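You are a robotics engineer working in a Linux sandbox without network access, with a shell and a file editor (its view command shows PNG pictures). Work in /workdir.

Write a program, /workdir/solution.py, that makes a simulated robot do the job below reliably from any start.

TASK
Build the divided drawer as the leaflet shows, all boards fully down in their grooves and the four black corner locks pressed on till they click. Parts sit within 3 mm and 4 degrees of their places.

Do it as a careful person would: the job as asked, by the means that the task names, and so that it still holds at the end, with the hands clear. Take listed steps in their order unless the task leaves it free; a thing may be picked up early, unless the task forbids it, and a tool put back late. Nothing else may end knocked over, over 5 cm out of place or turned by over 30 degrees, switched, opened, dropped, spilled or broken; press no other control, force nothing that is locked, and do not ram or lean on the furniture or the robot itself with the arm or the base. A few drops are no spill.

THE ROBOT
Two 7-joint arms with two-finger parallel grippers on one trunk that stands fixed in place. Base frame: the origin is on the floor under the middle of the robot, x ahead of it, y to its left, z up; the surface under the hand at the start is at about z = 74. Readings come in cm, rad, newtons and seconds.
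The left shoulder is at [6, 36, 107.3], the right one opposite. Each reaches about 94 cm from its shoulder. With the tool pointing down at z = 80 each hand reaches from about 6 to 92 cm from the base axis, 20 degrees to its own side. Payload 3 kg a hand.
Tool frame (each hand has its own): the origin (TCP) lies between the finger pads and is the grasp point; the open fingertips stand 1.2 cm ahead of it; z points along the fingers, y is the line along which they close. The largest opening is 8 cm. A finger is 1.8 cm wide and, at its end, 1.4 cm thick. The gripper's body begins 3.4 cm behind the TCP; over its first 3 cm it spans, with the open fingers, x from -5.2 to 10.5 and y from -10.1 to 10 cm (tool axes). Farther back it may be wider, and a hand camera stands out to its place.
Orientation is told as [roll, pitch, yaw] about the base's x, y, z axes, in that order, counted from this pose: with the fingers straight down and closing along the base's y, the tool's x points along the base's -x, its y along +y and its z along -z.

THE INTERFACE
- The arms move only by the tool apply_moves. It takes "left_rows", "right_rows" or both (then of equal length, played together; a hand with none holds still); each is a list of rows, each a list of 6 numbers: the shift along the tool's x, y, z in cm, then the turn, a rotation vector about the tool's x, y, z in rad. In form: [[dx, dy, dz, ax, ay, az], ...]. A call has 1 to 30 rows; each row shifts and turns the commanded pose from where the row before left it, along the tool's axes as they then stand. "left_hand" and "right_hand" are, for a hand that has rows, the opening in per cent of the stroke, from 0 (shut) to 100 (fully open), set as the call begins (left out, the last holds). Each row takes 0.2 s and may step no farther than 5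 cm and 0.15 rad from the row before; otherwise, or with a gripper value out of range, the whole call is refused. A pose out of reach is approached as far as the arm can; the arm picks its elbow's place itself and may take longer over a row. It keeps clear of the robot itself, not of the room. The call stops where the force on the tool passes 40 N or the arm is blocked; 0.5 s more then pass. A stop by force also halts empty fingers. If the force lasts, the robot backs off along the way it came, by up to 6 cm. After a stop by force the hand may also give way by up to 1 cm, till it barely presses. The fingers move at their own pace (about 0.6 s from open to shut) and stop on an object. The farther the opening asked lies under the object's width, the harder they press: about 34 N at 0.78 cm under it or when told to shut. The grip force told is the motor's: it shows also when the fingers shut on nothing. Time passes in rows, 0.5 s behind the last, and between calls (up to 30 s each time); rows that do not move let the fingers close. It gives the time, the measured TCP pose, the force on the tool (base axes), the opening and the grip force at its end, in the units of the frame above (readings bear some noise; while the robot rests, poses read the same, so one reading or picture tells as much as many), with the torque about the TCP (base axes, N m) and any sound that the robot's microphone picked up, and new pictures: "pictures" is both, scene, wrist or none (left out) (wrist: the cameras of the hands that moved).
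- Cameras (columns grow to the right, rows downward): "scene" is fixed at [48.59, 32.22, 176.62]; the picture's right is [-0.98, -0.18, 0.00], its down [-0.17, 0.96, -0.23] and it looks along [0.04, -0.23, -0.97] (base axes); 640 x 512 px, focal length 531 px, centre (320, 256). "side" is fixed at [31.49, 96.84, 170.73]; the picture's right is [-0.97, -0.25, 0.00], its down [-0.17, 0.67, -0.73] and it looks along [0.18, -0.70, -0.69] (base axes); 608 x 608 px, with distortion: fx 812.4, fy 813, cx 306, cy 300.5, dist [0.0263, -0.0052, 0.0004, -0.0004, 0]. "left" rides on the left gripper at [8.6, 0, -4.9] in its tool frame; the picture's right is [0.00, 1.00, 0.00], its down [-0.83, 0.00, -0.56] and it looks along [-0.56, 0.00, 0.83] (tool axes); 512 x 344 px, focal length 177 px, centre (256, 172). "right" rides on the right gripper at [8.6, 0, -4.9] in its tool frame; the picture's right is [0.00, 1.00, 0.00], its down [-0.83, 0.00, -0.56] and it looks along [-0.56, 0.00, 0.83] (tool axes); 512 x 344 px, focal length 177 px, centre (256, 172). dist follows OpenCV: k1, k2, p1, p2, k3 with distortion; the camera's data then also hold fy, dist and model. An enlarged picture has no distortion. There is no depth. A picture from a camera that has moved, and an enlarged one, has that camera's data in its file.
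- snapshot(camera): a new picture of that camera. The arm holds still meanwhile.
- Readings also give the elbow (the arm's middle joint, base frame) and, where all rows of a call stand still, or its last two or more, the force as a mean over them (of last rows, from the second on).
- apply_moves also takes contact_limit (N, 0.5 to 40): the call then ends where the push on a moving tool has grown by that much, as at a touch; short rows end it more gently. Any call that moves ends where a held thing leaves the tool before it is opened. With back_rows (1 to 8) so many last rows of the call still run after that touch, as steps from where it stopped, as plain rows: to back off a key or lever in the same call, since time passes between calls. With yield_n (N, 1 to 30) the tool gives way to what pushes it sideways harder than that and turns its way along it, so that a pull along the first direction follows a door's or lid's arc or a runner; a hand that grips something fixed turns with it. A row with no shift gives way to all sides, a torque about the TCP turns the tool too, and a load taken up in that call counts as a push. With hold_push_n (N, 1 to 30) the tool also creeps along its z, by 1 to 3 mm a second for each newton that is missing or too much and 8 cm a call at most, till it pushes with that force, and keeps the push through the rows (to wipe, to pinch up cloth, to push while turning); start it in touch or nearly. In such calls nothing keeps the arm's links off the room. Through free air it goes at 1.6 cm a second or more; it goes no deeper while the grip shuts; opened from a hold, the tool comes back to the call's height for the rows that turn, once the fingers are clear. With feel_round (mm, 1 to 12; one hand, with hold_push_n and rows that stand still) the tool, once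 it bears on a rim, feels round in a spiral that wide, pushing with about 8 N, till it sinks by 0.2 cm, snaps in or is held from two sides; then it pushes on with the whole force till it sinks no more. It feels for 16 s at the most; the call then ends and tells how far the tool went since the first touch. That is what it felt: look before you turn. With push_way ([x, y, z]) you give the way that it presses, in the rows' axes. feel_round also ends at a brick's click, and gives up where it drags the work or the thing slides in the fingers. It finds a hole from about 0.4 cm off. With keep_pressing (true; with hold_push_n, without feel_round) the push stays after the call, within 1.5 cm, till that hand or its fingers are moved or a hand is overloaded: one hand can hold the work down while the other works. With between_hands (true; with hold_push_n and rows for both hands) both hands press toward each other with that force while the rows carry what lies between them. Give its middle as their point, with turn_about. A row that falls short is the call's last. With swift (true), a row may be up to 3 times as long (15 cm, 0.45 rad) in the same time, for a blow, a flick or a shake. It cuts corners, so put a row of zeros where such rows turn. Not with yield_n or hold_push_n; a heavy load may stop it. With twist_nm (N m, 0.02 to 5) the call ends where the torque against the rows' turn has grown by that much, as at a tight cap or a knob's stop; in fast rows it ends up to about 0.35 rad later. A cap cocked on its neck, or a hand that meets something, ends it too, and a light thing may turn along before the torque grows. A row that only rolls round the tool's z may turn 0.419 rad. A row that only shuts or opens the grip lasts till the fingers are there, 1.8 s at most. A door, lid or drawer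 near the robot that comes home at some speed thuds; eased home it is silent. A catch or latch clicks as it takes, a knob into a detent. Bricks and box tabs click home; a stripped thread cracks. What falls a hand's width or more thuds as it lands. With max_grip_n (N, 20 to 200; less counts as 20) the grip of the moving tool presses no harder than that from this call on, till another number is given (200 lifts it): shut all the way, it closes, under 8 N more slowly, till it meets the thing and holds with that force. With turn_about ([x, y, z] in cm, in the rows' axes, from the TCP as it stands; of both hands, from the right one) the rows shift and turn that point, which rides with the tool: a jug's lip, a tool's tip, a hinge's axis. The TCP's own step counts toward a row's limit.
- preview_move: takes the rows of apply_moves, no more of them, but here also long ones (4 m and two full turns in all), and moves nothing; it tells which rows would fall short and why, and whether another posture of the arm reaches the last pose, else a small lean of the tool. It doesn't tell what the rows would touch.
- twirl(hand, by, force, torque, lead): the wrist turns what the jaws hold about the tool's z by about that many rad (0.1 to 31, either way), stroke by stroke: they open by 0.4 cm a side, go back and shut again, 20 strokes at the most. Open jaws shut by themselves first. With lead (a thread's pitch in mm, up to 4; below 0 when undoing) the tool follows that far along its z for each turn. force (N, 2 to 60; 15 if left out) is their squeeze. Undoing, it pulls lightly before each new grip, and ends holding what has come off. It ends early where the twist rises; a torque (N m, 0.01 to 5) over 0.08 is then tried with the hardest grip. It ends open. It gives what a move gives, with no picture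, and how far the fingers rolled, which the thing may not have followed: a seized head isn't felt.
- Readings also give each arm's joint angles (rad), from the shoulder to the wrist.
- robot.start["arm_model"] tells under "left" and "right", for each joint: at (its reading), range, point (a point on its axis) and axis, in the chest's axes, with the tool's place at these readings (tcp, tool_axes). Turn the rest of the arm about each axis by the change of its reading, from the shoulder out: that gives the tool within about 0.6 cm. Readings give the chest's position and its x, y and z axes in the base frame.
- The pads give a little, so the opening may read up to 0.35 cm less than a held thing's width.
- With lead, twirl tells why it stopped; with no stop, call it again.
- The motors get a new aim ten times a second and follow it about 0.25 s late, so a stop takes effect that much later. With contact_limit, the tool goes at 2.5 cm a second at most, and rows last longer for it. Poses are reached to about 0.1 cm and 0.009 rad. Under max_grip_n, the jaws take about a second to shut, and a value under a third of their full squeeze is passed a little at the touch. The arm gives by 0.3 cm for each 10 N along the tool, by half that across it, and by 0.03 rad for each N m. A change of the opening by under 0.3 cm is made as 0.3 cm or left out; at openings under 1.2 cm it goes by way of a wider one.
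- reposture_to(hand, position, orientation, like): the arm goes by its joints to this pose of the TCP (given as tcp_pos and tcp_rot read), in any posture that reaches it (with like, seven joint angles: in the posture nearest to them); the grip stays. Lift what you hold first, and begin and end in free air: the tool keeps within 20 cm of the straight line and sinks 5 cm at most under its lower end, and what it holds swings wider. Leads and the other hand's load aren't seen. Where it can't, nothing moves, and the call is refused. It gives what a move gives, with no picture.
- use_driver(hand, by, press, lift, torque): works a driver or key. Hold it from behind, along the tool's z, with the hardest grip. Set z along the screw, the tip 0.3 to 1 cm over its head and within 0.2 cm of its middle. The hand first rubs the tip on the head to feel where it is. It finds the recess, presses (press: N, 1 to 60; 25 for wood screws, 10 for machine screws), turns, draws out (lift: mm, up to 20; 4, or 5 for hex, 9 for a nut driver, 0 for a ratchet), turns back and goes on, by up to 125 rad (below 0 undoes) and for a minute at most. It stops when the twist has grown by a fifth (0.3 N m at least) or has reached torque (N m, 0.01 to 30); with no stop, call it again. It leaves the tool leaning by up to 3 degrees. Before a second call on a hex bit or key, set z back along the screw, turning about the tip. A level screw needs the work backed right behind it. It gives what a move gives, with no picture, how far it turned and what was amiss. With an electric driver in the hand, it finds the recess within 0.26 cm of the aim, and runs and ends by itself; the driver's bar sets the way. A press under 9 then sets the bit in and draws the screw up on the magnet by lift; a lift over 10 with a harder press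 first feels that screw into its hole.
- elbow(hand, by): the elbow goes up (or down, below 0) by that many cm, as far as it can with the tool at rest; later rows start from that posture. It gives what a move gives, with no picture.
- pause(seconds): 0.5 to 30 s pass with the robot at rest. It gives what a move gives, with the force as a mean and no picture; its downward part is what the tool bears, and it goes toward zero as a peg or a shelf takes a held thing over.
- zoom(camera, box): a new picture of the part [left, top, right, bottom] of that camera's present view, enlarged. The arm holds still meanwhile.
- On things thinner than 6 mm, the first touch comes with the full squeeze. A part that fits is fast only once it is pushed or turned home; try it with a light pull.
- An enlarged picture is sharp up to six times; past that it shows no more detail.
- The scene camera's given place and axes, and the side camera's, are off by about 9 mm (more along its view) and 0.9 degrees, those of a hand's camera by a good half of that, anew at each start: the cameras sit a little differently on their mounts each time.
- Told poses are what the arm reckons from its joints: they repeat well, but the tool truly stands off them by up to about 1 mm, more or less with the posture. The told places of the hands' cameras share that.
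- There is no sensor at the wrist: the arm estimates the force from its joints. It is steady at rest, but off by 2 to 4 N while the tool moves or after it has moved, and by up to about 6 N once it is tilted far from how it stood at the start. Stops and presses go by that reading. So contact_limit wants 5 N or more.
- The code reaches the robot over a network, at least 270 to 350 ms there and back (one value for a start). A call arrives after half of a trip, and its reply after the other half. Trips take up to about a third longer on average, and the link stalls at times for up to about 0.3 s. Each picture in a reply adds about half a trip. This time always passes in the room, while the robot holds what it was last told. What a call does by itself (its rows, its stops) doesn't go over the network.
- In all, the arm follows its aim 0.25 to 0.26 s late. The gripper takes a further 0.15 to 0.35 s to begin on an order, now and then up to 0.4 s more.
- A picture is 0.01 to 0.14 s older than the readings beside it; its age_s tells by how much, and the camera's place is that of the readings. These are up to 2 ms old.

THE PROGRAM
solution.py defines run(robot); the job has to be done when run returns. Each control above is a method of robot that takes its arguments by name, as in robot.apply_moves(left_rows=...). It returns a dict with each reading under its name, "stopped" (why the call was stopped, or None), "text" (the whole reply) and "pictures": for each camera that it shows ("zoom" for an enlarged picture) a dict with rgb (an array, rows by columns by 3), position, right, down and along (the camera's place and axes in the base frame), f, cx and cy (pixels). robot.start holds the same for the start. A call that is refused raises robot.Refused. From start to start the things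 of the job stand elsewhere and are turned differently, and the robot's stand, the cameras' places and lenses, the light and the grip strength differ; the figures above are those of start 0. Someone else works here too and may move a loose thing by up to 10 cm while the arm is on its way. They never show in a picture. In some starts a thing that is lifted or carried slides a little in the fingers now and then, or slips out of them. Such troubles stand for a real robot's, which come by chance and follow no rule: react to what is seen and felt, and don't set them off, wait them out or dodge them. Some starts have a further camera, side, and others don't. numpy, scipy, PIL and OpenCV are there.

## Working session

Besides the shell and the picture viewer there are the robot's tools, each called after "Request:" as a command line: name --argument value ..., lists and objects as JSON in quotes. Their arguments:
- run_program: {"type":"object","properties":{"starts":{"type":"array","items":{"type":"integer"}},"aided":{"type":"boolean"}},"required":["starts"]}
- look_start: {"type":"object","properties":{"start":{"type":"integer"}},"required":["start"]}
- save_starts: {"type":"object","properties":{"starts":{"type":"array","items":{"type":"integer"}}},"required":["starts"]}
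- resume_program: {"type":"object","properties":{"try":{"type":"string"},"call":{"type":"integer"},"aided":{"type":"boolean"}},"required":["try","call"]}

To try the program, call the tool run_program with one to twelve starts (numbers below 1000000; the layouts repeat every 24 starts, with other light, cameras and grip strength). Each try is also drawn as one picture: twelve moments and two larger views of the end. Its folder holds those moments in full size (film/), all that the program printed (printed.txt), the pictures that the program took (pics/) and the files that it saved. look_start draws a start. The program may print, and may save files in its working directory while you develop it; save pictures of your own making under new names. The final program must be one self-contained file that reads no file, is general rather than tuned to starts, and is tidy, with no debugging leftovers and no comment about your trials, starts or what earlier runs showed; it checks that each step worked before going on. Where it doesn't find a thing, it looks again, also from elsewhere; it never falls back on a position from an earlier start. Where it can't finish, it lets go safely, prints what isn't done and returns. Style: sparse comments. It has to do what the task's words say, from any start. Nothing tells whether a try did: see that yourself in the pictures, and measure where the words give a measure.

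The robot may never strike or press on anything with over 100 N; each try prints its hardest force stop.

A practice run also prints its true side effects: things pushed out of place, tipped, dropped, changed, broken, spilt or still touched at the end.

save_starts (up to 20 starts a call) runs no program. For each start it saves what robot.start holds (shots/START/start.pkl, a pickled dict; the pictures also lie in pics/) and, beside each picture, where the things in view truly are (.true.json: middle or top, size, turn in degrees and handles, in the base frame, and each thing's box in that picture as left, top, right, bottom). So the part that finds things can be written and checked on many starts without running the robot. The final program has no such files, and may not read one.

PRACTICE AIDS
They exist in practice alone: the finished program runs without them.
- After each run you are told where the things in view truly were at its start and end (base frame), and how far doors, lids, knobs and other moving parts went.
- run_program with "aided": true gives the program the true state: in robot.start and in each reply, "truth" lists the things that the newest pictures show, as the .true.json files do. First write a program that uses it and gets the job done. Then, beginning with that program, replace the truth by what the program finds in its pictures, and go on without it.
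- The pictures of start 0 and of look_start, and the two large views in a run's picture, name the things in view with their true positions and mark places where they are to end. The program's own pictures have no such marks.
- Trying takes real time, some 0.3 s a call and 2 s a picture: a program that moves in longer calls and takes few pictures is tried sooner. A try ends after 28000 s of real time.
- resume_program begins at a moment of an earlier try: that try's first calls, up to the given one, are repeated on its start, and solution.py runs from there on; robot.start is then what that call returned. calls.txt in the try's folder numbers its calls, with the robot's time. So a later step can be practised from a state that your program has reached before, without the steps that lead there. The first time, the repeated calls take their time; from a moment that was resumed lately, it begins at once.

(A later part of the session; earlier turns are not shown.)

```bash
cd /workdir && cat src/h_locks.py
```

```text
# ---------------------------------------------------------------- locks

LOCK_OPENING, LOCK_HOVER, EASY_FETCH, SURE = 3.8, 1.4, 14, 0.46
LOCK_TILTS = (-0.2, 0.0, 0.2, 0.35, 0.45, 0.55, 0.6, 0.65, 0.72, 0.8)
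NUDGES = ((0, 0), (-0.17, 0), (0.17, 0), (-0.1, 0.17), (-0.1, -0.17), (-0.35, 0), (0.1, 0.17), (0.1, -0.17), (0.35, 0))


def table_like(colour):
    """Tells for colours, given as shares of the table's, whether they may be the table in light or shade."""
    bright = colour.mean(-1)
    return (np.ptp(colour, axis=-1) < 0.22 * bright + 0.03) & (bright > 0.3) & (bright < 1.45)


def dark_spots(bench, view):
    """Places on the table that may be locks, the likeliest first."""
    centre, axis = bench.drawer.T[:2, 3], span(55, 0.25)
    grid = np.stack(np.meshgrid(centre[0] + axis, centre[1] + axis, [TABLE + 0.65], indexing="ij"), -1)[:, :, 0]
    colour = view.sample(view.project(grid)[0], view.rgb) / bench.table(view)
    bright, bare = colour.mean(-1), view.bare(grid, bench.stands() + bench.leaflets)
    plain = table_like(colour) & bare
    dx, dy = np.meshgrid(span(2.75, 0.25), span(2.75, 0.25))
    radius, sector = np.hypot(dx, dy), np.arctan2(dy, dx) // (np.pi / 4) % 8

    def mean(values, where):
        return cv2.filter2D(np.float32(values), -1, np.float32(where / where.sum()))

    core, ring = (radius > 0.4) & (radius < 1.0), (radius > 1.7) & (radius < 2.7)
    beside = [(mean(bright * bare, ring & (sector == k)) + 0.1) / (mean(bare, ring & (sector == k)) + 0.1)
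              for k in range(8)]
    darkness = 1 - mean(bright, core) / np.maximum(np.sort(beside, axis=0)[1], 0.05)
    score = darkness * (mean(plain, ring) / (mean(bare, ring) + 0.1)) ** 2
    score *= (mean(bare, core) > 0.4) & (mean(np.ptp(colour, axis=-1), core) < 0.15) & (grid[..., 0] > 20)
    score /= 1 + (np.linalg.norm(grid[..., :2] - centre, axis=-1) / 55) ** 4
    peaks = (score >= ndimage.maximum_filter(score, 11)) & (score > 0.08)
    return grid[peaks][np.argsort(-score[peaks])] - 0.65 * UP


def fit_lock(bench, views, place, within):
    """Fits a lock that stands near a place. Returns how sure that is, and the lock."""
    view, others = views[-1], bench.stands() + bench.leaflets
    T = search([view], LOCK.shape, [planar(*place)], (span(within, 0.15), span(within, 0.15), [0]), 0.15)[0]
    lock = Body(LOCK.shape, T, [0.5, 0.5, 0.02, 0.002, 0.002, 0.002])
    score = fit(views, [lock], others, reach=(0.3, 0.2, 0.15, 0.1))
    lock.sigma = None
    circle = np.array([(np.cos(a), np.sin(a), 0) for a in np.arange(24) * np.pi / 12])
    inside, outside = (apply(lock.T, circle * radius + 0.65 * UP) for radius in (0.8, 2.2))
    inside, outside = inside[view.bare(inside, others)], outside[view.bare(outside, others)]
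    if min(len(inside), len(outside)) < 6:
        return 0.0, lock
    inside, outside = (view.sample(view.project(p)[0], view.rgb) + 1.0 for p in (inside, outside))
    colour = np.percentile(inside, 40, axis=0) / np.percentile(outside, 70, axis=0)
    return score * (colour.mean() < 0.72) * (np.ptp(colour) < 0.25), lock


def views_round_drawer(bench):
    yield bench.clear_scene()
    for y, x in itertools.product((-26, 0, 26), (16, -14)):
        place = apply(bench.drawer.T, (x, y, 0))
        for arm in bench.nearest_arms(place):
            bench.ready(arm)
            view = bench.overlook(arm, place[None], 36)
            if view is not None:
                yield view
                break


def find_locks(bench, wanted):
    """Finds the locks that still lie about. Returns the pictures that were taken."""
    found, pictures = [], []
    for view in views_round_drawer(bench):
        pictures.append(view)
        spots = [p for p in dark_spots(bench, view) if np.linalg.norm(view.T[:3, 3] - p) < 0.35 * view.f]
        for spot in spots[:12 if view.camera == "scene" else 6]:
            if all(np.linalg.norm(spot - lock.T[:3, 3]) > 1.8 for score, lock in found if score > SURE):
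                score, lock = fit_lock(bench, [zoom(bench.robot, view, spot + 0.65 * UP, 5.0)], spot, 1.0)
                score -= 0.12 * sum(np.linalg.norm(lock.T[:3, 3] - miss) < 1.5 for miss in bench.misses)
                same = [f for f in found if apart(lock.T, f[1].T, (0, 0, 0)) < 2]
                found = [f for f in found if f not in same] + [max(same + [(score, lock)], key=lambda f: f[0])]
                bench.locks = [lock for score, lock in found if score > SURE]
                if len(bench.locks) == wanted:
                    return pictures
    if not bench.locks:
        score, lock = max(found, key=lambda f: f[0], default=(0, None))
        if score < 0.15:
            raise Trouble("a lock isn't to be seen")
        bench.locks = [lock]
    return pictures


def clutter(bench, pictures, centre, within=18):
    """Points low over the table round a place that no picture shows to be free."""
    points = centre + np.array(list(itertools.product(span(within, 1), span(within, 1), (1, 3, 5))))
    free, seen = np.zeros((2, len(points)), bool)
    for view in pictures:
        known = view.bare(points, bench.things())
        colour = view.sample(view.project(points)[0], cv2.blur(view.rgb, (3, 3))) / bench.table(view)
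        free |= known & (np.ptp(colour, axis=1) < 0.3 * colour.mean(1) + 0.05)
        seen |= known
    return points[seen & ~free]


def slender(litter):
    """The clutter's points on narrow things, which topple at a touch."""
    layers = litter * (1, 1, 10)
    broad = layers[cKDTree(layers).query_ball_point(layers, 3.5, return_length=True) > 35]
    return litter[cKDTree(broad).query(layers)[0] > 6]


def lock_hold(yaw, tilt):
    """The tool in a lock's frame, with the fingertips just clear of what the lock stands on."""
    T = tool_pose((0, 0, 0.75), yaw, tilt)
    return shifted(T, -T[:3, 2] * (1.2 * np.cos(tilt) + 0.9 * abs(np.sin(tilt)) - 0.58) / np.cos(tilt))


def easiest_hold(bench, arm, place, tilt, lock=None, litter=np.zeros((0, 3)), sight=None):
    """The best way for a hand to stand at a lock's place at this tilt, as (cost, tool pose)."""
    options = []
    for yaw in np.arange(60) * np.pi / 30:
        T = planar(*place) @ lock_hold(yaw, tilt)
        cost = arm.strain(T, raised(T, 6)) + 0.1 * abs(arm.roll(T)[1])
        options.append((cost + (0 if sight is None else 2 - 2 * arm.sees(raised(T, 1.5), sight)), T))
    best, hand, shaky = (np.inf, None), fingers(LOCK_OPENING), slender(litter)
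    for cost, T in sorted(options, key=lambda option: option[0]):
        if cost >= best[0]:
            break
        room = arm.room(T, PALM.skin(), bench.things(lock))
        room = min(room, 0.3 + clearance(apply(T, hand.skin()), bench.things(lock if sight is None else bench.drawer)))
        cost += 3 * max(0, 1.2 - room) + 15 * max(0, 0.5 - room) if room > 0.05 else np.inf
        body = [Body(PALM + hand, T)]
        cost += 2 * max(0, 1.5 - clearance(litter, body)) + 10 * max(0, 0.9 - clearance(shaky, body))
        if cost < best[0]:
            best = cost, T
    return best


def is_free(bench, pictures, place, within):
    patch = place + [(x, y, 0.05) for x in span(within, within / 2) for y in span(within, within / 2)]
    return clearance(patch + UP * 0.3, bench.things()) > 0.3 and any(
        table_like(view.sample(view.project(patch)[0], view.rgb) / bench.table(view)).all()
        and view.bare(patch, bench.things()).all() for view in pictures)


def free_spots(bench, pictures):
    """Bare places of the table near the drawer."""
    places = apply(levelled(bench.drawer.T, TABLE), list(itertools.product(span(20, 2), span(22, 2), [0])))
    return [place for place in places if is_free(bench, pictures, place, 2.5)]


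def stud_hold(bench, arm, stud, tilt):
    sight = apply(bench.drawer.T, [(x, y, RIM) for x in span(11, 2.75)
                                   for y in span(14, 3.5) if np.hypot(x - stud[0], y - stud[1]) < 16])
    return easiest_hold(bench, arm, apply(bench.drawer.T, (*stud, RIM)), tilt, sight=sight)


class Fetch:
    """A way to bring a lock to a stud. With no stud it is set down, to be taken up in another way."""

    def __init__(self, cost, arm, lock, grasp, put, stud=None):
        self.cost, self.arm, self.lock, self.grasp, self.put, self.stud = cost, arm, lock, grasp, put, stud


def easiest_fetch(bench, pictures, studs):
    """The best way to get on with the stud that is hardest to reach, or None."""
    ways = list(itertools.product(bench.arms, LOCK_TILTS))
    litter = {lock: clutter(bench, pictures, lock.T[:3, 3]) for lock in bench.locks}
    grasps = {(way, lock): easiest_hold(bench, way[0], lock.T[:3, 3], way[1], lock, litter[lock])
              for way in ways for lock in bench.locks}
    puts = {(way, stud): stud_hold(bench, way[0], stud, way[1]) for way in ways for stud in studs}
    effort = {(arm, tilt): 2 * abs(tilt - 0.2) + 0.5 * arm.parked + (not arm.lens.quality) for arm, tilt in ways}

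    def relays(stud):
        second = min(ways, key=lambda way: puts[way, stud][0] + effort[way])
        spots = sorted(free_spots(bench, pictures),
                       key=lambda p: max(np.linalg.norm(a.shoulder - p) for a in bench.arms))
        for spot in spots[:6]:
            onward = puts[second, stud][0] + easiest_hold(bench, second[0], spot, second[1])[0]
            for first in ways:
                lock = min(bench.locks, key=lambda other: grasps[first, other][0])
                cost, grasp = grasps[first, lock]
                if np.isfinite(cost + onward):
                    down, put = easiest_hold(bench, first[0], spot, first[1], lock)
                    yield Fetch(cost + down + onward + effort[first] + 3, first[0], lock, grasp, put)

    for stud in sorted(studs, key=lambda s: -min(puts[way, s][0] for way in ways)):
        direct = (Fetch(grasps[way, lock][0] + puts[way, stud][0] + effort[way], way[0], lock, grasps[way, lock][1],
                        puts[way, stud][1], stud) for way in ways for lock in bench.locks)
        best = min(direct, key=lambda fetch: fetch.cost)
        if best.cost > EASY_FETCH:
            best = min([best, *relays(stud)], key=lambda fetch: fetch.cost)
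        if np.isfinite(best.cost):
            return best
    return None


class Sweep(Carry):
    """A way to draw a lock nearer with the far end of a divider from the drawer."""

    def __init__(self, arm, drawer, board, hold, cost, start, stroke, litter):
        super().__init__(arm, drawer, board, hold, start @ planar(0, 0, 0, np.pi * (hold[0, 3] > 0)), cost)
        self.stroke, self.litter = stroke, litter
        self.cost += arm.strain(shifted(self.put, stroke))

    def weigh_room(self, bench):
        super().weigh_room(bench)
        for T in self.arm.steps([self.put, shifted(self.put, self.stroke)], 3.0) if np.isfinite(self.cost) else ():
            room = min(self.arm.room(T, PALM.skin(), bench.things()), clearance(self.litter, [Body(PALM, T)]))
            self.cost += max(0, 1.5 - room) if room > 0.3 else np.inf

    def carry_out(self, bench, *_):
        arm = take_board(bench, self)
        if arm is not None:
            bench.travel(arm, raised(self.put @ inv(self.hold) @ inv(arm.load.T), 2))
            if not arm.lower(2, 0.4, guard=7):
                arm.move(shifted(arm.T, self.stroke), step=0.5, guard=10)
            arm.lower(-2, 1.0)
        return arm


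def strokes(bench, pictures, lock, litter):
    """The ways in which a divider's end at +x can push a lock to a handier place, as (cost, first pose, stroke)."""
    here, rest = levelled(lock.T, TABLE)[:3, 3], bench.things(lock)

    def awkward(place):
        far = min(np.linalg.norm(arm.shoulder - place) for arm in bench.arms)
        hand = place + [(6 * np.cos(a), 6 * np.sin(a), 8) for a in np.arange(12) * np.pi / 6]
        return (max(0, far - 88) - 2 * clearance([place + 5.5 * UP], rest) - clearance(hand, bench.leaflets)
                - np.linalg.norm(litter - place, axis=1).min(initial=9))

    for bearing, length in itertools.product(np.arange(24) * np.pi / 12, (3, 6, 9, 12)):
        push = planar(*here, bearing)
        goal = apply(push, (length, 0, 0))
        gain = awkward(here) - awkward(goal)
        if gain < 0.5 or not is_free(bench, pictures, goal, 1.0):
            continue
        for side, (pitch, beyond) in itertools.product((-1, 1), ((0.1, 2.5), (0.25, 2.0), (0.25, 1.2), (0.42, 1.2))):
            corner = push @ planar(-LOCK_RADIUS - 1, side * beyond, 0.2, side * np.pi / 2)
            start = corner @ twist([0, 0, 0, 0, pitch, 0]) @ planar(-SHORT.length / 2, 0)
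            stroke = push[:3, 0] * (length + 0.7)
            way = [shifted(start, share * stroke) for share in np.linspace(0, 1, length // 2 + 2)]
            room = min(min(clearance(apply(T, SHORT.shape.skin()), rest) for T in way),
                       clearance(litter, [Body(SHORT.shape, T) for T in way]))
            if room > 0.2:
                yield 3 * max(0, 1.2 - room) - beyond / 2 - gain, start, stroke


def easiest_sweep(bench, pictures):
    holds = [((offset < -5) + abs(tilt - 0.3) + 1.5 - depth, board_hold(end, offset, SHORT.height - depth, tilt))
             for end in (0, np.pi) for offset in (-2.8, -8.4) for tilt in (0.05, 0.25, 0.45)
             for depth in (1.5, 1.05, 0.6)]
    plans = []
    for lock in bench.locks:
        litter = clutter(bench, pictures, lock.T[:3, 3], 25)
        for first, start, stroke in strokes(bench, pictures, lock, litter):
            plans += [Sweep(arm, bench.drawer, board, hold, first + second, start, stroke, litter)
                      for arm, (second, hold) in itertools.product(bench.arms, holds)
                      if arm.slack(start @ planar(0, 0, 0, np.pi * (hold[0, 3] > 0)) @ hold) > 0
                      for board in bench.drawer.parts if board[0] is SHORT]
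    return cheapest(bench, plans)


def sight_lock(bench, arm, lock, grasp):
    """Measures a lock anew, from over its grasp or else from farther off. Returns None if it isn't there."""
    screens, known = bench.stands() + bench.leaflets, lock
    top, foot = np.split(apply(lock.T, LOCK.shape.edges[:, 0]), 2)
    farther = (bench.lookout(arm, rim, 20, arm.yaw(grasp), screens) for rim in (foot, top))
    for above in itertools.chain([raised(grasp, 6)], farther):
        if above is not None and not hidden(top, (above @ arm.eye.T)[:3, 3], screens).any():
            bench.travel(arm, above, LOCK_OPENING)
            score, found = fit_lock(bench, arm.look_closely(top, 3.0), lock.T[:3, 3], 1.2)
            if score > 0.45 * arm.lens.quality:
                return found
            known = None
    return known


def take_lock(bench, arm, lock, grasp):
    """Picks a lock up, if it still lies where it was seen."""
    bench.ready(arm)
    found = sight_lock(bench, arm, lock, grasp)
    if found is None:
        bench.misses.append(lock.T[:3, 3])
        return False
    grasp = shifted(grasp, found.T[:3, 3] - lock.T[:3, 3])
    if apart(arm.T, raised(grasp, 6), np.eye(3) * 10) > 2.5:
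        bench.travel(arm, raised(grasp, 6), LOCK_OPENING)
    arm.move(raised(grasp, 2.2), step=1.5)
    arm.align(raised(grasp, 2.2), np.eye(4), 0, (0.06, 0.1))
    arm.lower(arm.T[2, 3] - grasp[2, 3], 0.4, guard=8)
    if apart(arm.T, grasp, (0, 0, 0)) < 0.35:
        held = inv(arm.T) @ planar(*found.T[:3, 3], arm.yaw(arm.T))
        arm.move(opening=0)
        if abs(arm.gap - LOCK.thickness + 0.15) < 0.3:
            arm.load = Load(LOCK, shifted(held, (0, -held[1, 3], 0)), arm.T)
            bench.locks.remove(lock)
            arm.lower(-2, 1.0)
            return True
        arm.release(LOCK_OPENING)
        bench.misses.append(lock.T[:3, 3])
    arm.shunned.append(grasp)
    arm.lower(-6, 2.0)
    return False


def set_down(bench, arm, put):
    bench.travel(arm, raised(put, 2.5))
    arm.lower(3.0, 0.4, guard=7)
    bench.locks.append(Body(LOCK.shape, levelled(arm.T @ arm.load.T, TABLE)))
    arm.release(LOCK_OPENING)
    arm.lower(-6, 2.0)


def gauge_lock(load, views):
    """Measures whether the lock has slid up or down in the fingers. Returns its pose in the tool frame."""
    views, found = [from_tool(view) for view in views], []
    for guess in [load.T] + search(views, LOCK.shape, [load.T], ([0], [0], span(0.8, 0.1)), 0.1, 2):
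        body = Body(LOCK.shape, guess, [0.02, 0.03, 0.1, 0.002, 0.02, 0.002])
        score = fit(views, [body], reach=(0.15, 0.12, 0.08, 0.06))
        found.append((score - 0.15 * apart(body.T, load.T, (0, 0, 0)), (inv(load.T) @ body.T)[2, 3]))
    slide = max(found)[1]
    return load.T @ planar(0, 0, slide) if abs(slide) > 0.25 else load.T


def hover_lock(bench, arm, seat):
    """Brings the held lock over its stud and measures both. Returns the tool's pose for the lock on its seat."""
    drawer = bench.drawer
    for _ in range(3):
        bench.travel(arm, raised(drawer.T @ seat @ inv(arm.load.T), LOCK_HOVER))
        views = arm.look_closely(apply(drawer.T @ seat, [(0, 0, 1)]), 2.0)
        arm.load.T = gauge_lock(arm.load, views)
        if bench.track(arm, drawer, views):
            break
    return drawer.level() @ seat @ inv(arm.load.T)


def press_lock(bench, arm, stud, put):
    """Presses the held lock onto a stud. Tells whether it clicked; if not, it is still held."""
    seat, presses = planar(*stud, RIM, heading(put @ arm.load.T) - heading(bench.drawer.T)), 0
    for nudge in NUDGES:
        goal = hover_lock(bench, arm, seat @ planar(*nudge))
        arm.align(raised(goal, LOCK_HOVER), arm.load.T, 0, (0.05, 0.05))
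        arm.sounds = ""
        arm.lower(LOCK_HOVER + 0.2, 0.25, guard=8)
        if arm.T[2, 3] < goal[2, 3] + 0.45:  # the stud is in the hole
            presses += 1
            for _ in range(10):
                if "snap" in arm.sounds or arm.force[2] > 32 or arm.lower(0.25, 0.15):
                    break
            arm.lower(-0.03 * max(arm.force[2], 0), 0.3)
        if "snap" in arm.sounds:
            arm.release(LOCK_OPENING)
            arm.lower(-5, 1.5)
            bench.drawer.add(LOCK, planar(*stud, RIM))
            return True
        arm.lower(arm.T[2, 3] - goal[2, 3] - LOCK_HOVER, 0.5)
        if presses == 2:
            break
    return False


def fit_locks(bench):
    studs = list(STUDS)
    for _ in range(20):
        if not bench.locks:
            pictures = find_locks(bench, len(studs))
        fetch = with_room(bench, lambda: easiest_fetch(bench, pictures, studs), EASY_FETCH)
        if fetch is None:
            sweep = easiest_sweep(bench, pictures)
            if sweep is None:
                raise Trouble("no hand can bring a lock to its stud")
            build(bench, *sweep.board, sweep.carry_out)
            bench.locks = []
            continue
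        arm = fetch.arm
        try:
            if not take_lock(bench, arm, fetch.lock, fetch.grasp):
                bench.locks = []
            elif fetch.stud is None:
                set_down(bench, arm, fetch.put)
            elif press_lock(bench, arm, fetch.stud, fetch.put):
                studs.remove(fetch.stud)
            else:
                set_down(bench, arm, arm.load.origin)
        except Lost:
            arm.release(LOCK_OPENING)
            bench.locks = []
        except Stuck:
            if arm.load:
                set_down(bench, arm, arm.load.origin)
        if not studs:
            return
    raise Trouble("the locks don't click onto their studs")
```

```bash
cd /workdir && cat src/a_geom.py src/b_shapes.py src/c_vision.py | head -420
```

```text
"""Builds the divided drawer: front, back, long dividers, short dividers, corner locks.

Lengths are in cm. Poses are 4x4 matrices in the robot's base frame. The drawer's own frame lies on
the table under the middle of its inside, with x from the front to the back.
"""
import copy
import functools
import itertools
from collections import Counter, namedtuple

import cv2
import numpy as np
from scipy import ndimage
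from scipy.spatial import cKDTree
from scipy.spatial.transform import Rotation

UP = np.array([0.0, 0.0, 1.0])
FLIP = np.diag([-1.0, 1.0, -1.0])


class Trouble(Exception):
    """A step could not be done."""


# ---------------------------------------------------------------- poses

def pose(rot=None, pos=(0, 0, 0)):
    T = np.eye(4)
    if rot is not None:
        T[:3, :3] = rot
    T[:3, 3] = pos
    return T


def turn(vector):
    return cv2.Rodrigues(np.array(vector, float))[0]


def planar(x, y, z=0.0, yaw=0.0):
    return pose(turn([0, 0, yaw]), (x, y, z))


def rolled(angle, height):
    """A turn about a line along x at this height."""
    return planar(0, 0, height) @ pose(turn([angle, 0, 0])) @ planar(0, 0, -height)


def twist(v):
    return pose(turn(v[3:]), v[:3])


def untwist(T):
    return np.r_[T[:3, 3], Rotation.from_matrix(T[:3, :3]).as_rotvec()]


def inv(T):
    return pose(T[:3, :3].T, -T[:3, :3].T @ T[:3, 3])


def apply(T, points):
    return np.asarray(points, float) @ T[:3, :3].T + T[:3, 3]


def shifted(T, by):
    return pose(T[:3, :3], T[:3, 3] + by)


def raised(T, height):
    return shifted(T, UP * height)


def apart(a, b, points):
    return np.linalg.norm(apply(a, points) - apply(b, points), axis=-1).max()


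def unit(vectors):
    return vectors / (np.linalg.norm(vectors, axis=-1, keepdims=True) + 1e-9)


def heading(T):
    return np.arctan2(T[1, 0], T[0, 0])


def levelled(T, z):
    return planar(T[0, 3], T[1, 3], z, heading(T))


def wrap(angle):
    return (angle + np.pi) % (2 * np.pi) - np.pi


def tool_pose(pos, yaw=0.0, tilt=0.0):
    """Fingers down, turned by yaw; a positive tilt raises the camera."""
    return pose(turn([0, 0, yaw]) @ turn([0, tilt, 0]) @ FLIP, pos)


# ---------------------------------------------------------------- shapes of the parts

class Shape:
    """Sharp edges, for finding a thing in pictures, and boxes that fill it."""

    def __init__(self, edges=(), boxes=()):
        self.edges = np.array(edges, float).reshape(-1, 2, 3)
        self.boxes = np.sort(np.array(boxes, float).reshape(-1, 2, 3), axis=1)
        self._samples = self._skin = None

    def __add__(self, other):
        return Shape(np.r_[self.edges, other.edges], np.r_[self.boxes, other.boxes])

    def at(self, T):
        return Shape(apply(T, self.edges), apply(T, self.boxes))

    def samples(self):
        """Points along the edges, their directions and their edges' numbers."""
        if self._samples is None:
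            span = self.edges[:, 1] - self.edges[:, 0]
            length = np.linalg.norm(span, axis=1)
            count = np.maximum(1, (length / 0.1).astype(int))
            ids = np.repeat(np.arange(len(count)), count)
            along = np.concatenate([(np.arange(n) + 0.5) / n for n in count])
            inner = (np.minimum(along, 1 - along) * length[ids] > 0.1) | (abs(along - 0.5) < 0.26)
            ids, along = ids[inner], along[inner]
            self._samples = self.edges[ids, 0] + span[ids] * along[:, None], span[ids] / length[ids, None], ids
        return self._samples

    def skin(self):
        """Points all over the boxes' faces."""
        if self._skin is None:
            faces = []
            for low, high in self.boxes:
                pitch = 0.8 if (high - low).min() < 5 else 1.3
                axes = (np.linspace(a, b, int((b - a) / pitch) + 2) for a, b in zip(low, high))
                grid = np.array(list(itertools.product(*axes)))
                faces.append(grid[((grid == low) | (grid == high)).any(1)])
            self._skin = np.concatenate(faces)
        return self._skin


def outline(corners, z):
    return [[(*a, z), (*b, z)] for a, b in zip(corners, corners[1:] + corners[:1])]


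def uprights(corners, z0, z1):
    return [[(*c, z0), (*c, z1)] for c in corners]


def block(x0, x1, y0, y1, z0, z1):
    corners = [(x0, y0), (x1, y0), (x1, y1), (x0, y1)]
    return Shape(outline(corners, z1) + uprights(corners, z0, z1), [[(x0, y0, z0), (x1, y1, z1)]])


def grooved(x0, x1, plain, face, z0, z1, grooves):
    """An upright board along x, with grooves (middle, width, mouth, foot, depth) in its face at y = face."""
    inward = np.sign(plain - face)
    top, lips, boxes, start = [(x0, plain), (x0, face)], [], [], x0
    for middle, width, mouth, foot, depth in sorted(grooves):
        y = face + inward * depth
        top += [(middle - mouth / 2, face), (middle - foot / 2, y), (middle + foot / 2, y), (middle + mouth / 2, face)]
        lips += [(middle - width / 2, face), (middle + width / 2, face)]
        boxes += [[(start, plain, z0), (middle - width / 2, face, z1)],
                  [(middle - width, plain, z0), (middle + width, y, z1)]]
        start = middle + width / 2
    top += [(x1, face), (x1, plain)]
    boxes.append([(start, plain, z0), (x1, face, z1)])
    ends = [(x0, plain), (x0, face), (x1, face), (x1, plain)]
    return Shape(outline(top, z1) + uprights(lips, z0 + 0.3, z1 - 0.4) + uprights(ends, z0 + 0.3, z1), boxes)


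TABLE = 74.0
FLOOR, RIM, STUD_TOP = 0.8, 6.2, 6.9
CROSSINGS, LANES = (-5.6, 0.0, 5.6), (-6.6, 0.0, 6.6)
STUDS = ((11.8, 14.05), (11.8, -14.05), (-10.8, 13.8), (-10.8, -13.8))
LOCK_RADIUS, LOCK_HEIGHT = 1.1, 1.25


def narrow_grooves(places):
    return [(x, 0.7, 0.94, 0.94, 0.4) for x in places]


def base_shape():
    shape = Shape([[(x, -13.2, FLOOR), (x, 13.2, FLOOR)] for x in (-11.2, 13.6)],
                  [[(-11.2, -13.2, 0), (13.6, 13.2, FLOOR)]])
    for s in (-1, 1):
        shape += grooved(-11.2, 13.6, s * 14.4, s * 13.2, 0, RIM,
                         narrow_grooves(CROSSINGS) + [(11.8, 1.3, 1.54, 1.54, 0.4)])
        stops = (-11.2, -5.95, -5.25, -0.35, 0.35, 5.25, 5.95, 11.15, 12.45, 13.6)
        shape += Shape([[(a, s * 13.2, FLOOR), (b, s * 13.2, FLOOR)] for a, b in zip(stops[::2], stops[1::2])])
        y = s * 13.8
        tail = [(-11.2, y - 0.25), (-12.1, y - 0.55), (-12.1, y + 0.55), (-11.2, y + 0.25)]
        shape += Shape(uprights(tail[1:3], 0.3, RIM - 0.4), [[(-12.1, y - 0.3, 0), (-11.2, y + 0.3, RIM - 0.3)]])
    return shape + Shape(boxes=[[(x - 0.2, y - 0.2, RIM), (x + 0.2, y + 0.2, STUD_TOP)] for x, y in STUDS])


def notched(half, places):
    """The upper half of a divider with notches, and the lower half."""
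    upper = Shape(boxes=[[(-half, -0.3, 0), (half, 0.3, 2.3)]])
    stops = [-half] + [x + d for x in places for d in (-0.35, 0.35)] + [half]
    for a, b in zip(stops[::2], stops[1::2]):
        left, right = a + 0.12 * (a > -half), b - 0.12 * (b < half)
        upper += Shape(outline([(left, -0.3), (right, -0.3), (right, 0.3), (left, 0.3)], 4.6)
                       + uprights([(a, -0.3), (b, -0.3), (b, 0.3), (a, 0.3)], 2.3, 4.3),
                       [[(a, -0.3, 0), (b, 0.3, 4.6)]])
    return upper, Shape(block(-half, half, -0.3, 0.3, 2.3, 0).edges)


def foot(length, thickness):
    return Shape(block(-length / 2, length / 2, -thickness / 2, thickness / 2, 0, 0).edges[:4])


class Kind:
    """A sort of part. Its frame lies at the middle of its foot, with x along it.

    shape has the edges that show while it stands among others, whole has them all.
    """

    def __init__(self, name, size, shape, whole=None, holds=(), reversible=False):
        self.name, self.shape, self.holds, self.reversible = name, shape, holds, reversible
        self.length, self.thickness, self.height = size
        self.whole = whole or shape + foot(self.length, self.thickness)


BASE = base_shape()
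FRONT = Kind("front", (31.2, 1.8, 6.2), grooved(
    -15.6, 15.6, 0.9, -0.9, 0, 6.2, narrow_grooves(LANES) + [(x, 0.6, 0.6, 1.25, 0.95) for x in (-13.8, 13.8)])
    + Shape(boxes=[[(-0.9, 0.9, 2.2), (0.9, 2.8, 4.0)]]), holds=(4.9, -3.3, -4.9))
BACK = Kind("back", (27.0, 1.2, 5.4), grooved(-13.5, 13.5, -0.6, 0.6, 0, 5.4, narrow_grooves(LANES)),
            holds=(4.9, -3.3, -4.9))
LONG = Kind("long divider", (27.0, 0.6, 4.6), notched(13.5, LANES)[0], sum(notched(13.5, LANES), Shape()),
            (4.7, -2.8, -4.7), True)
SHORT = Kind("short divider", (23.0, 0.6, 4.6), block(-11.5, 11.5, -0.3, 0.3, 0, 4.6),
             sum(notched(11.5, CROSSINGS), Shape()).at(rolled(np.pi, 2.3)), (3.3, 2.0, -2.8), True)

SEATS = ([(FRONT, planar(-12.1, 0, 0, np.pi / 2)), (BACK, planar(11.8, 0, FLOOR, np.pi / 2))]
         + [(LONG, planar(x, 0, FLOOR, np.pi / 2)) for x in CROSSINGS] + [(SHORT, planar(0, y, FLOOR)) for y in LANES])

SHELF = 0.5
HOLDERS = ((((FRONT, 5.85), (BACK, 1.15), (LONG, -2.55), (LONG, -5.95)), 10.9, 8.1),
           (((LONG, 5.25), (SHORT, 1.75), (SHORT, -1.75), (SHORT, -5.25)), 9.4, 7.45))


def holder_shape(slots, half_x, half_y):
    shape = block(-half_x, half_x, -half_y, half_y, 0, SHELF)
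    stops = [-half_y] + sorted(y + s * (kind.thickness / 2 + 0.05) for kind, y in slots for s in (-1, 1)) + [half_y]
    for s in (-1, 1):
        for a, b in zip(stops[::2], stops[1::2]):
            comb = block(s * (half_x - 1.8), s * half_x, a, b, SHELF, 1.9)
            shape += Shape(comb.edges[:4], comb.boxes)
    return shape


def lock_shape():
    ring = [(LOCK_RADIUS * np.cos(a), LOCK_RADIUS * np.sin(a)) for a in np.arange(16) * np.pi / 8]
    return Shape(outline(ring, LOCK_HEIGHT) + outline(ring, 0.16),
                 [[(-x * 0.97, -y * 0.97, 0), (x * 0.97, y * 0.97, LOCK_HEIGHT)] for x, y in ring[1:4]])


def leaflet_shape():
    corners = [(-9.6, -21, 0.7), (-9.6, 21, 0.7), (5.25, 21, 26.4), (5.25, -21, 26.4)]
    return Shape(list(zip(corners, corners[1:] + corners[:1])),
                 [[(-9.6 + 0.578 * z, -21, z), (9.6, 21, z + 1.2)] for z in np.arange(0, 26, 1.2)])


PALM = Shape(boxes=[[(-2.1, -10.2, -6.5), (2.1, 10.2, -3.4)], [(-2.8, -10.2, -14.5), (2.8, 10.2, -6.5)],
                    [(-5.2, -1.6, -8.6), (-2.1, 1.6, -4.2)], [(7.4, -1.5, -8.2), (10.6, 1.5, -4.6)],
                    [(2.8, -1.0, -10.3), (7.6, 1.0, -6.8)], [(-4.6, -4.6, -22.0), (4.6, 4.6, -9.5)]])
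WRIST = np.array([(5.6 * np.cos(a), y, 5.6 * np.sin(a)) for a in np.arange(24) * np.pi / 12
                  for y in np.arange(-6, 13.5, 1.2)])
TRUNK = Shape(boxes=[[(-150, -150, 50), (150, 150, TABLE)]]
              + [[(6 - a, y - b, 50), (6 + a, y + b, 116)] for y in (-36, 36)
                 for a, b in ((12, 6), (9.5, 9.5), (6, 12))])
LOCK = Kind("corner lock", (2 * LOCK_RADIUS, 2 * LOCK_RADIUS, LOCK_HEIGHT), lock_shape())
LEAFLET = leaflet_shape()


@functools.lru_cache
def fingers(gap, margin=0.0):
    parts = ((0.9, 0, 1.4, -0.9, 1.2), (1.0, 0, 2.1, -2.0, -0.9), (1.1, 0.2, 2.8, -3.4, -2.0))
    boxes = Shape(boxes=[[(-x, s * (gap / 2 + inner), z0), (x, s * (gap / 2 + outer), z1)]
                         for x, inner, outer, z0, z1 in parts for s in (-1, 1)]).boxes
    return Shape(boxes=boxes + [[-margin], [margin]])


# ---------------------------------------------------------------- fitting shapes to pictures

SLANTS = 12


class Lens:
    """How a camera truly sits against its told place, and how well shapes agree with its pictures then."""

    def __init__(self, shift, angle):
        self.T = np.eye(4)
        self.home = np.eye(4)
        self.sigma = np.repeat([shift, angle], 3)
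        self.quality = None


class Body:
    """A shape at a pose; sigma tells how far each of its six freedoms may lie from where it began."""

    def __init__(self, shape, T, sigma=None):
        self.shape, self.T, self.home = shape, T.copy(), T.copy()
        self.sigma = None if sigma is None else np.array(sigma, float)


class View:
    def __init__(self, picture, lens, blockers=(), camera=None):
        self.rgb = np.asarray(picture["rgb"])
        self.f, self.cx, self.cy = picture["f"], picture["cx"] - 0.5, picture["cy"] - 0.5
        if picture.get("dist") is not None:
            K = np.array([[self.f, 0, self.cx], [0, picture.get("fy", self.f), self.cy], [0, 0, 1]])
            plain = np.array([[self.f, 0, self.cx], [0, self.f, self.cy], [0, 0, 1]])
            self.rgb = cv2.undistort(self.rgb, K, np.array(picture["dist"], float), None, plain)
        self.height, self.width = self.rgb.shape[:2]
        self.tone = cv2.GaussianBlur(np.log(self.rgb.astype(np.float32) + 40), (0, 0), 0.7)
        self.light = cv2.GaussianBlur((self.rgb.astype(np.float32) / 255) ** 2.2, (0, 0), 0.7)
        axes = np.array([picture["right"], picture["down"], picture["along"]]).T
        self.told = pose(Rotation.from_matrix(axes).as_matrix(), picture["position"])
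        self.lens, self.blockers, self.camera = lens, list(blockers), camera
        self._ridges = self._distances = None

    @property
    def T(self):
        return self.told @ self.lens.T

    def project(self, points):
        q = apply(inv(self.T), points)
        depth = np.maximum(q[..., 2:], 1e-3)
        return q[..., :2] / depth * self.f + (self.cx, self.cy), q

    def shows(self, points, border=3):
        uv, q = self.project(points)
        return ((q[..., 2] > 1) & (uv[..., 0] > border) & (uv[..., 0] < self.width - 1 - border)
                & (uv[..., 1] > border) & (uv[..., 1] < self.height - 1 - border))

    def onto(self, uv, z):
        """Where the rays through these pixels meet the level z."""
        uv = np.asarray(uv, float)
        rays = np.insert((uv - (self.cx, self.cy)) / self.f, 2, 1, axis=-1) @ self.T[:3, :3].T
        return self.T[:3, 3] + rays * ((z - self.T[2, 3]) / rays[..., 2:])

    def sample(self, uv, image):
        uv = np.asarray(uv, np.float32)
        flat = uv.reshape(-1, 2)
        grid = np.pad(flat, ((0, -len(flat) % 1024), (0, 0))).reshape(-1, 1024, 2)
        out = cv2.remap(image, grid, None, cv2.INTER_LINEAR, borderMode=cv2.BORDER_REPLICATE)
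        return out.reshape(grid.shape[0] * 1024, -1)[:len(flat)].reshape(uv.shape[:-1] + (-1,))

    def bare(self, points, bodies):
        """Tells for each point whether its pixel is in the picture and clear of the bodies' outlines."""
        mask = np.ones((self.height, self.width), np.uint8)
        for body in [*bodies, *self.blockers]:
            for box in body.shape.boxes:
                uv, q = self.project(apply(body.T, list(itertools.product(*box.T))))
                if q[:, 2].min() > 0.3:
                    cv2.fillConvexPoly(mask, cv2.convexHull(np.int32(uv.round())), 0)
        return self.shows(points, 1) & (self.sample(self.project(points)[0], mask)[..., 0] > 0)

    def ridges(self):
        """The pixels on edges, as rows of (column, row, slant of the normal, weight)."""
        if self._ridges is None:
            grey = self.tone.mean(2, keepdims=True)
            layers = np.concatenate([grey, 1.7 * (self.tone - grey)], 2)
            gx, gy = (cv2.Sobel(layers, cv2.CV_32F, k, 1 - k, scale=0.125) for k in (1, 0))
            xx, xy, yy = (gx * gx).sum(2), (gx * gy).sum(2), (gy * gy).sum(2)
            strength = np.sqrt(np.hypot(xx - yy, 2 * xy))
            slant = np.arctan2(2 * xy, xx - yy) / 2
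            pixels = np.stack(np.meshgrid(np.arange(self.width), np.arange(self.height)), -1)
            across = np.stack([np.cos(slant), np.sin(slant)], -1)
            ridge = strength > max(0.025, 3 * np.median(strength))
            for side in (-1, 1):
                ridge &= strength >= self.sample(pixels + side * across, strength)[..., 0]
            self._ridges = np.c_[pixels[ridge], slant[ridge], (strength / (strength + 0.03))[ridge]]
        return self._ridges

    def only(self, keep):
        """The same view with some of its ridges."""
        view = copy.copy(self)
        view._ridges, view._distances = self.ridges()[keep], None
        return view

    def nearness(self, radius):
        """For each slant and pixel: how near an edge of that slant lies, less what clutter would give."""
        if self._distances is None:
            blanks = np.ones((SLANTS, self.height, self.width), np.uint8)
            u, v, slant, _ = self.ridges().T
            for k, blank in enumerate(blanks):
                blank[np.int32(v), np.int32(u)] = abs(wrap(2 * slant - 2 * np.pi * k / SLANTS)) > 6.0 / SLANTS
            self._distances = np.float16([cv2.distanceTransform(b, cv2.DIST_L2, 3).clip(0, 200) for b in blanks])
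        near = np.maximum(0, 1 - (np.float32(self._distances) / radius) ** 2)
        near -= 0.7 * near.mean(0)
        near[:, (0, -1), :] = near[:, :, (0, -1)] = 0
        return near


def snapshot(robot, camera, lens, blockers=()):
    return View(robot.snapshot(camera=camera)["pictures"][camera], lens, blockers, camera)


def zoom(robot, view, points, most):
    """An enlarged picture of a present view that holds the points."""
    size = np.array([view.width, view.height])
    uv = np.clip(view.project(np.reshape(points, (-1, 3)))[0], 0, size)
    extent = size * np.clip((np.ptp(uv, axis=0) / size).max(), 1 / most, 1)
    corner = np.clip((uv.min(0) + uv.max(0) - extent) / 2, 0, size - extent)
    reply = robot.zoom(camera=view.camera, box=[*corner.tolist(), *(corner + extent).tolist()])
    return View(reply["pictures"]["zoom"], view.lens, view.blockers)


def hidden(points, eye, bodies):
    covered = np.zeros(len(points), bool)
    for body in bodies:
        if not len(body.shape.boxes) or not len(points):
            continue
        back = inv(body.T)
        p = apply(back, points).astype(np.float32)
        ray = apply(back, eye).astype(np.float32) - p
        ray[abs(ray) < 1e-6] = 1e-6
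        boxes = (body.shape.boxes + [[0.02], [-0.02]]).astype(np.float32)
        enter, leave = np.float32(0), np.float32(1)
```

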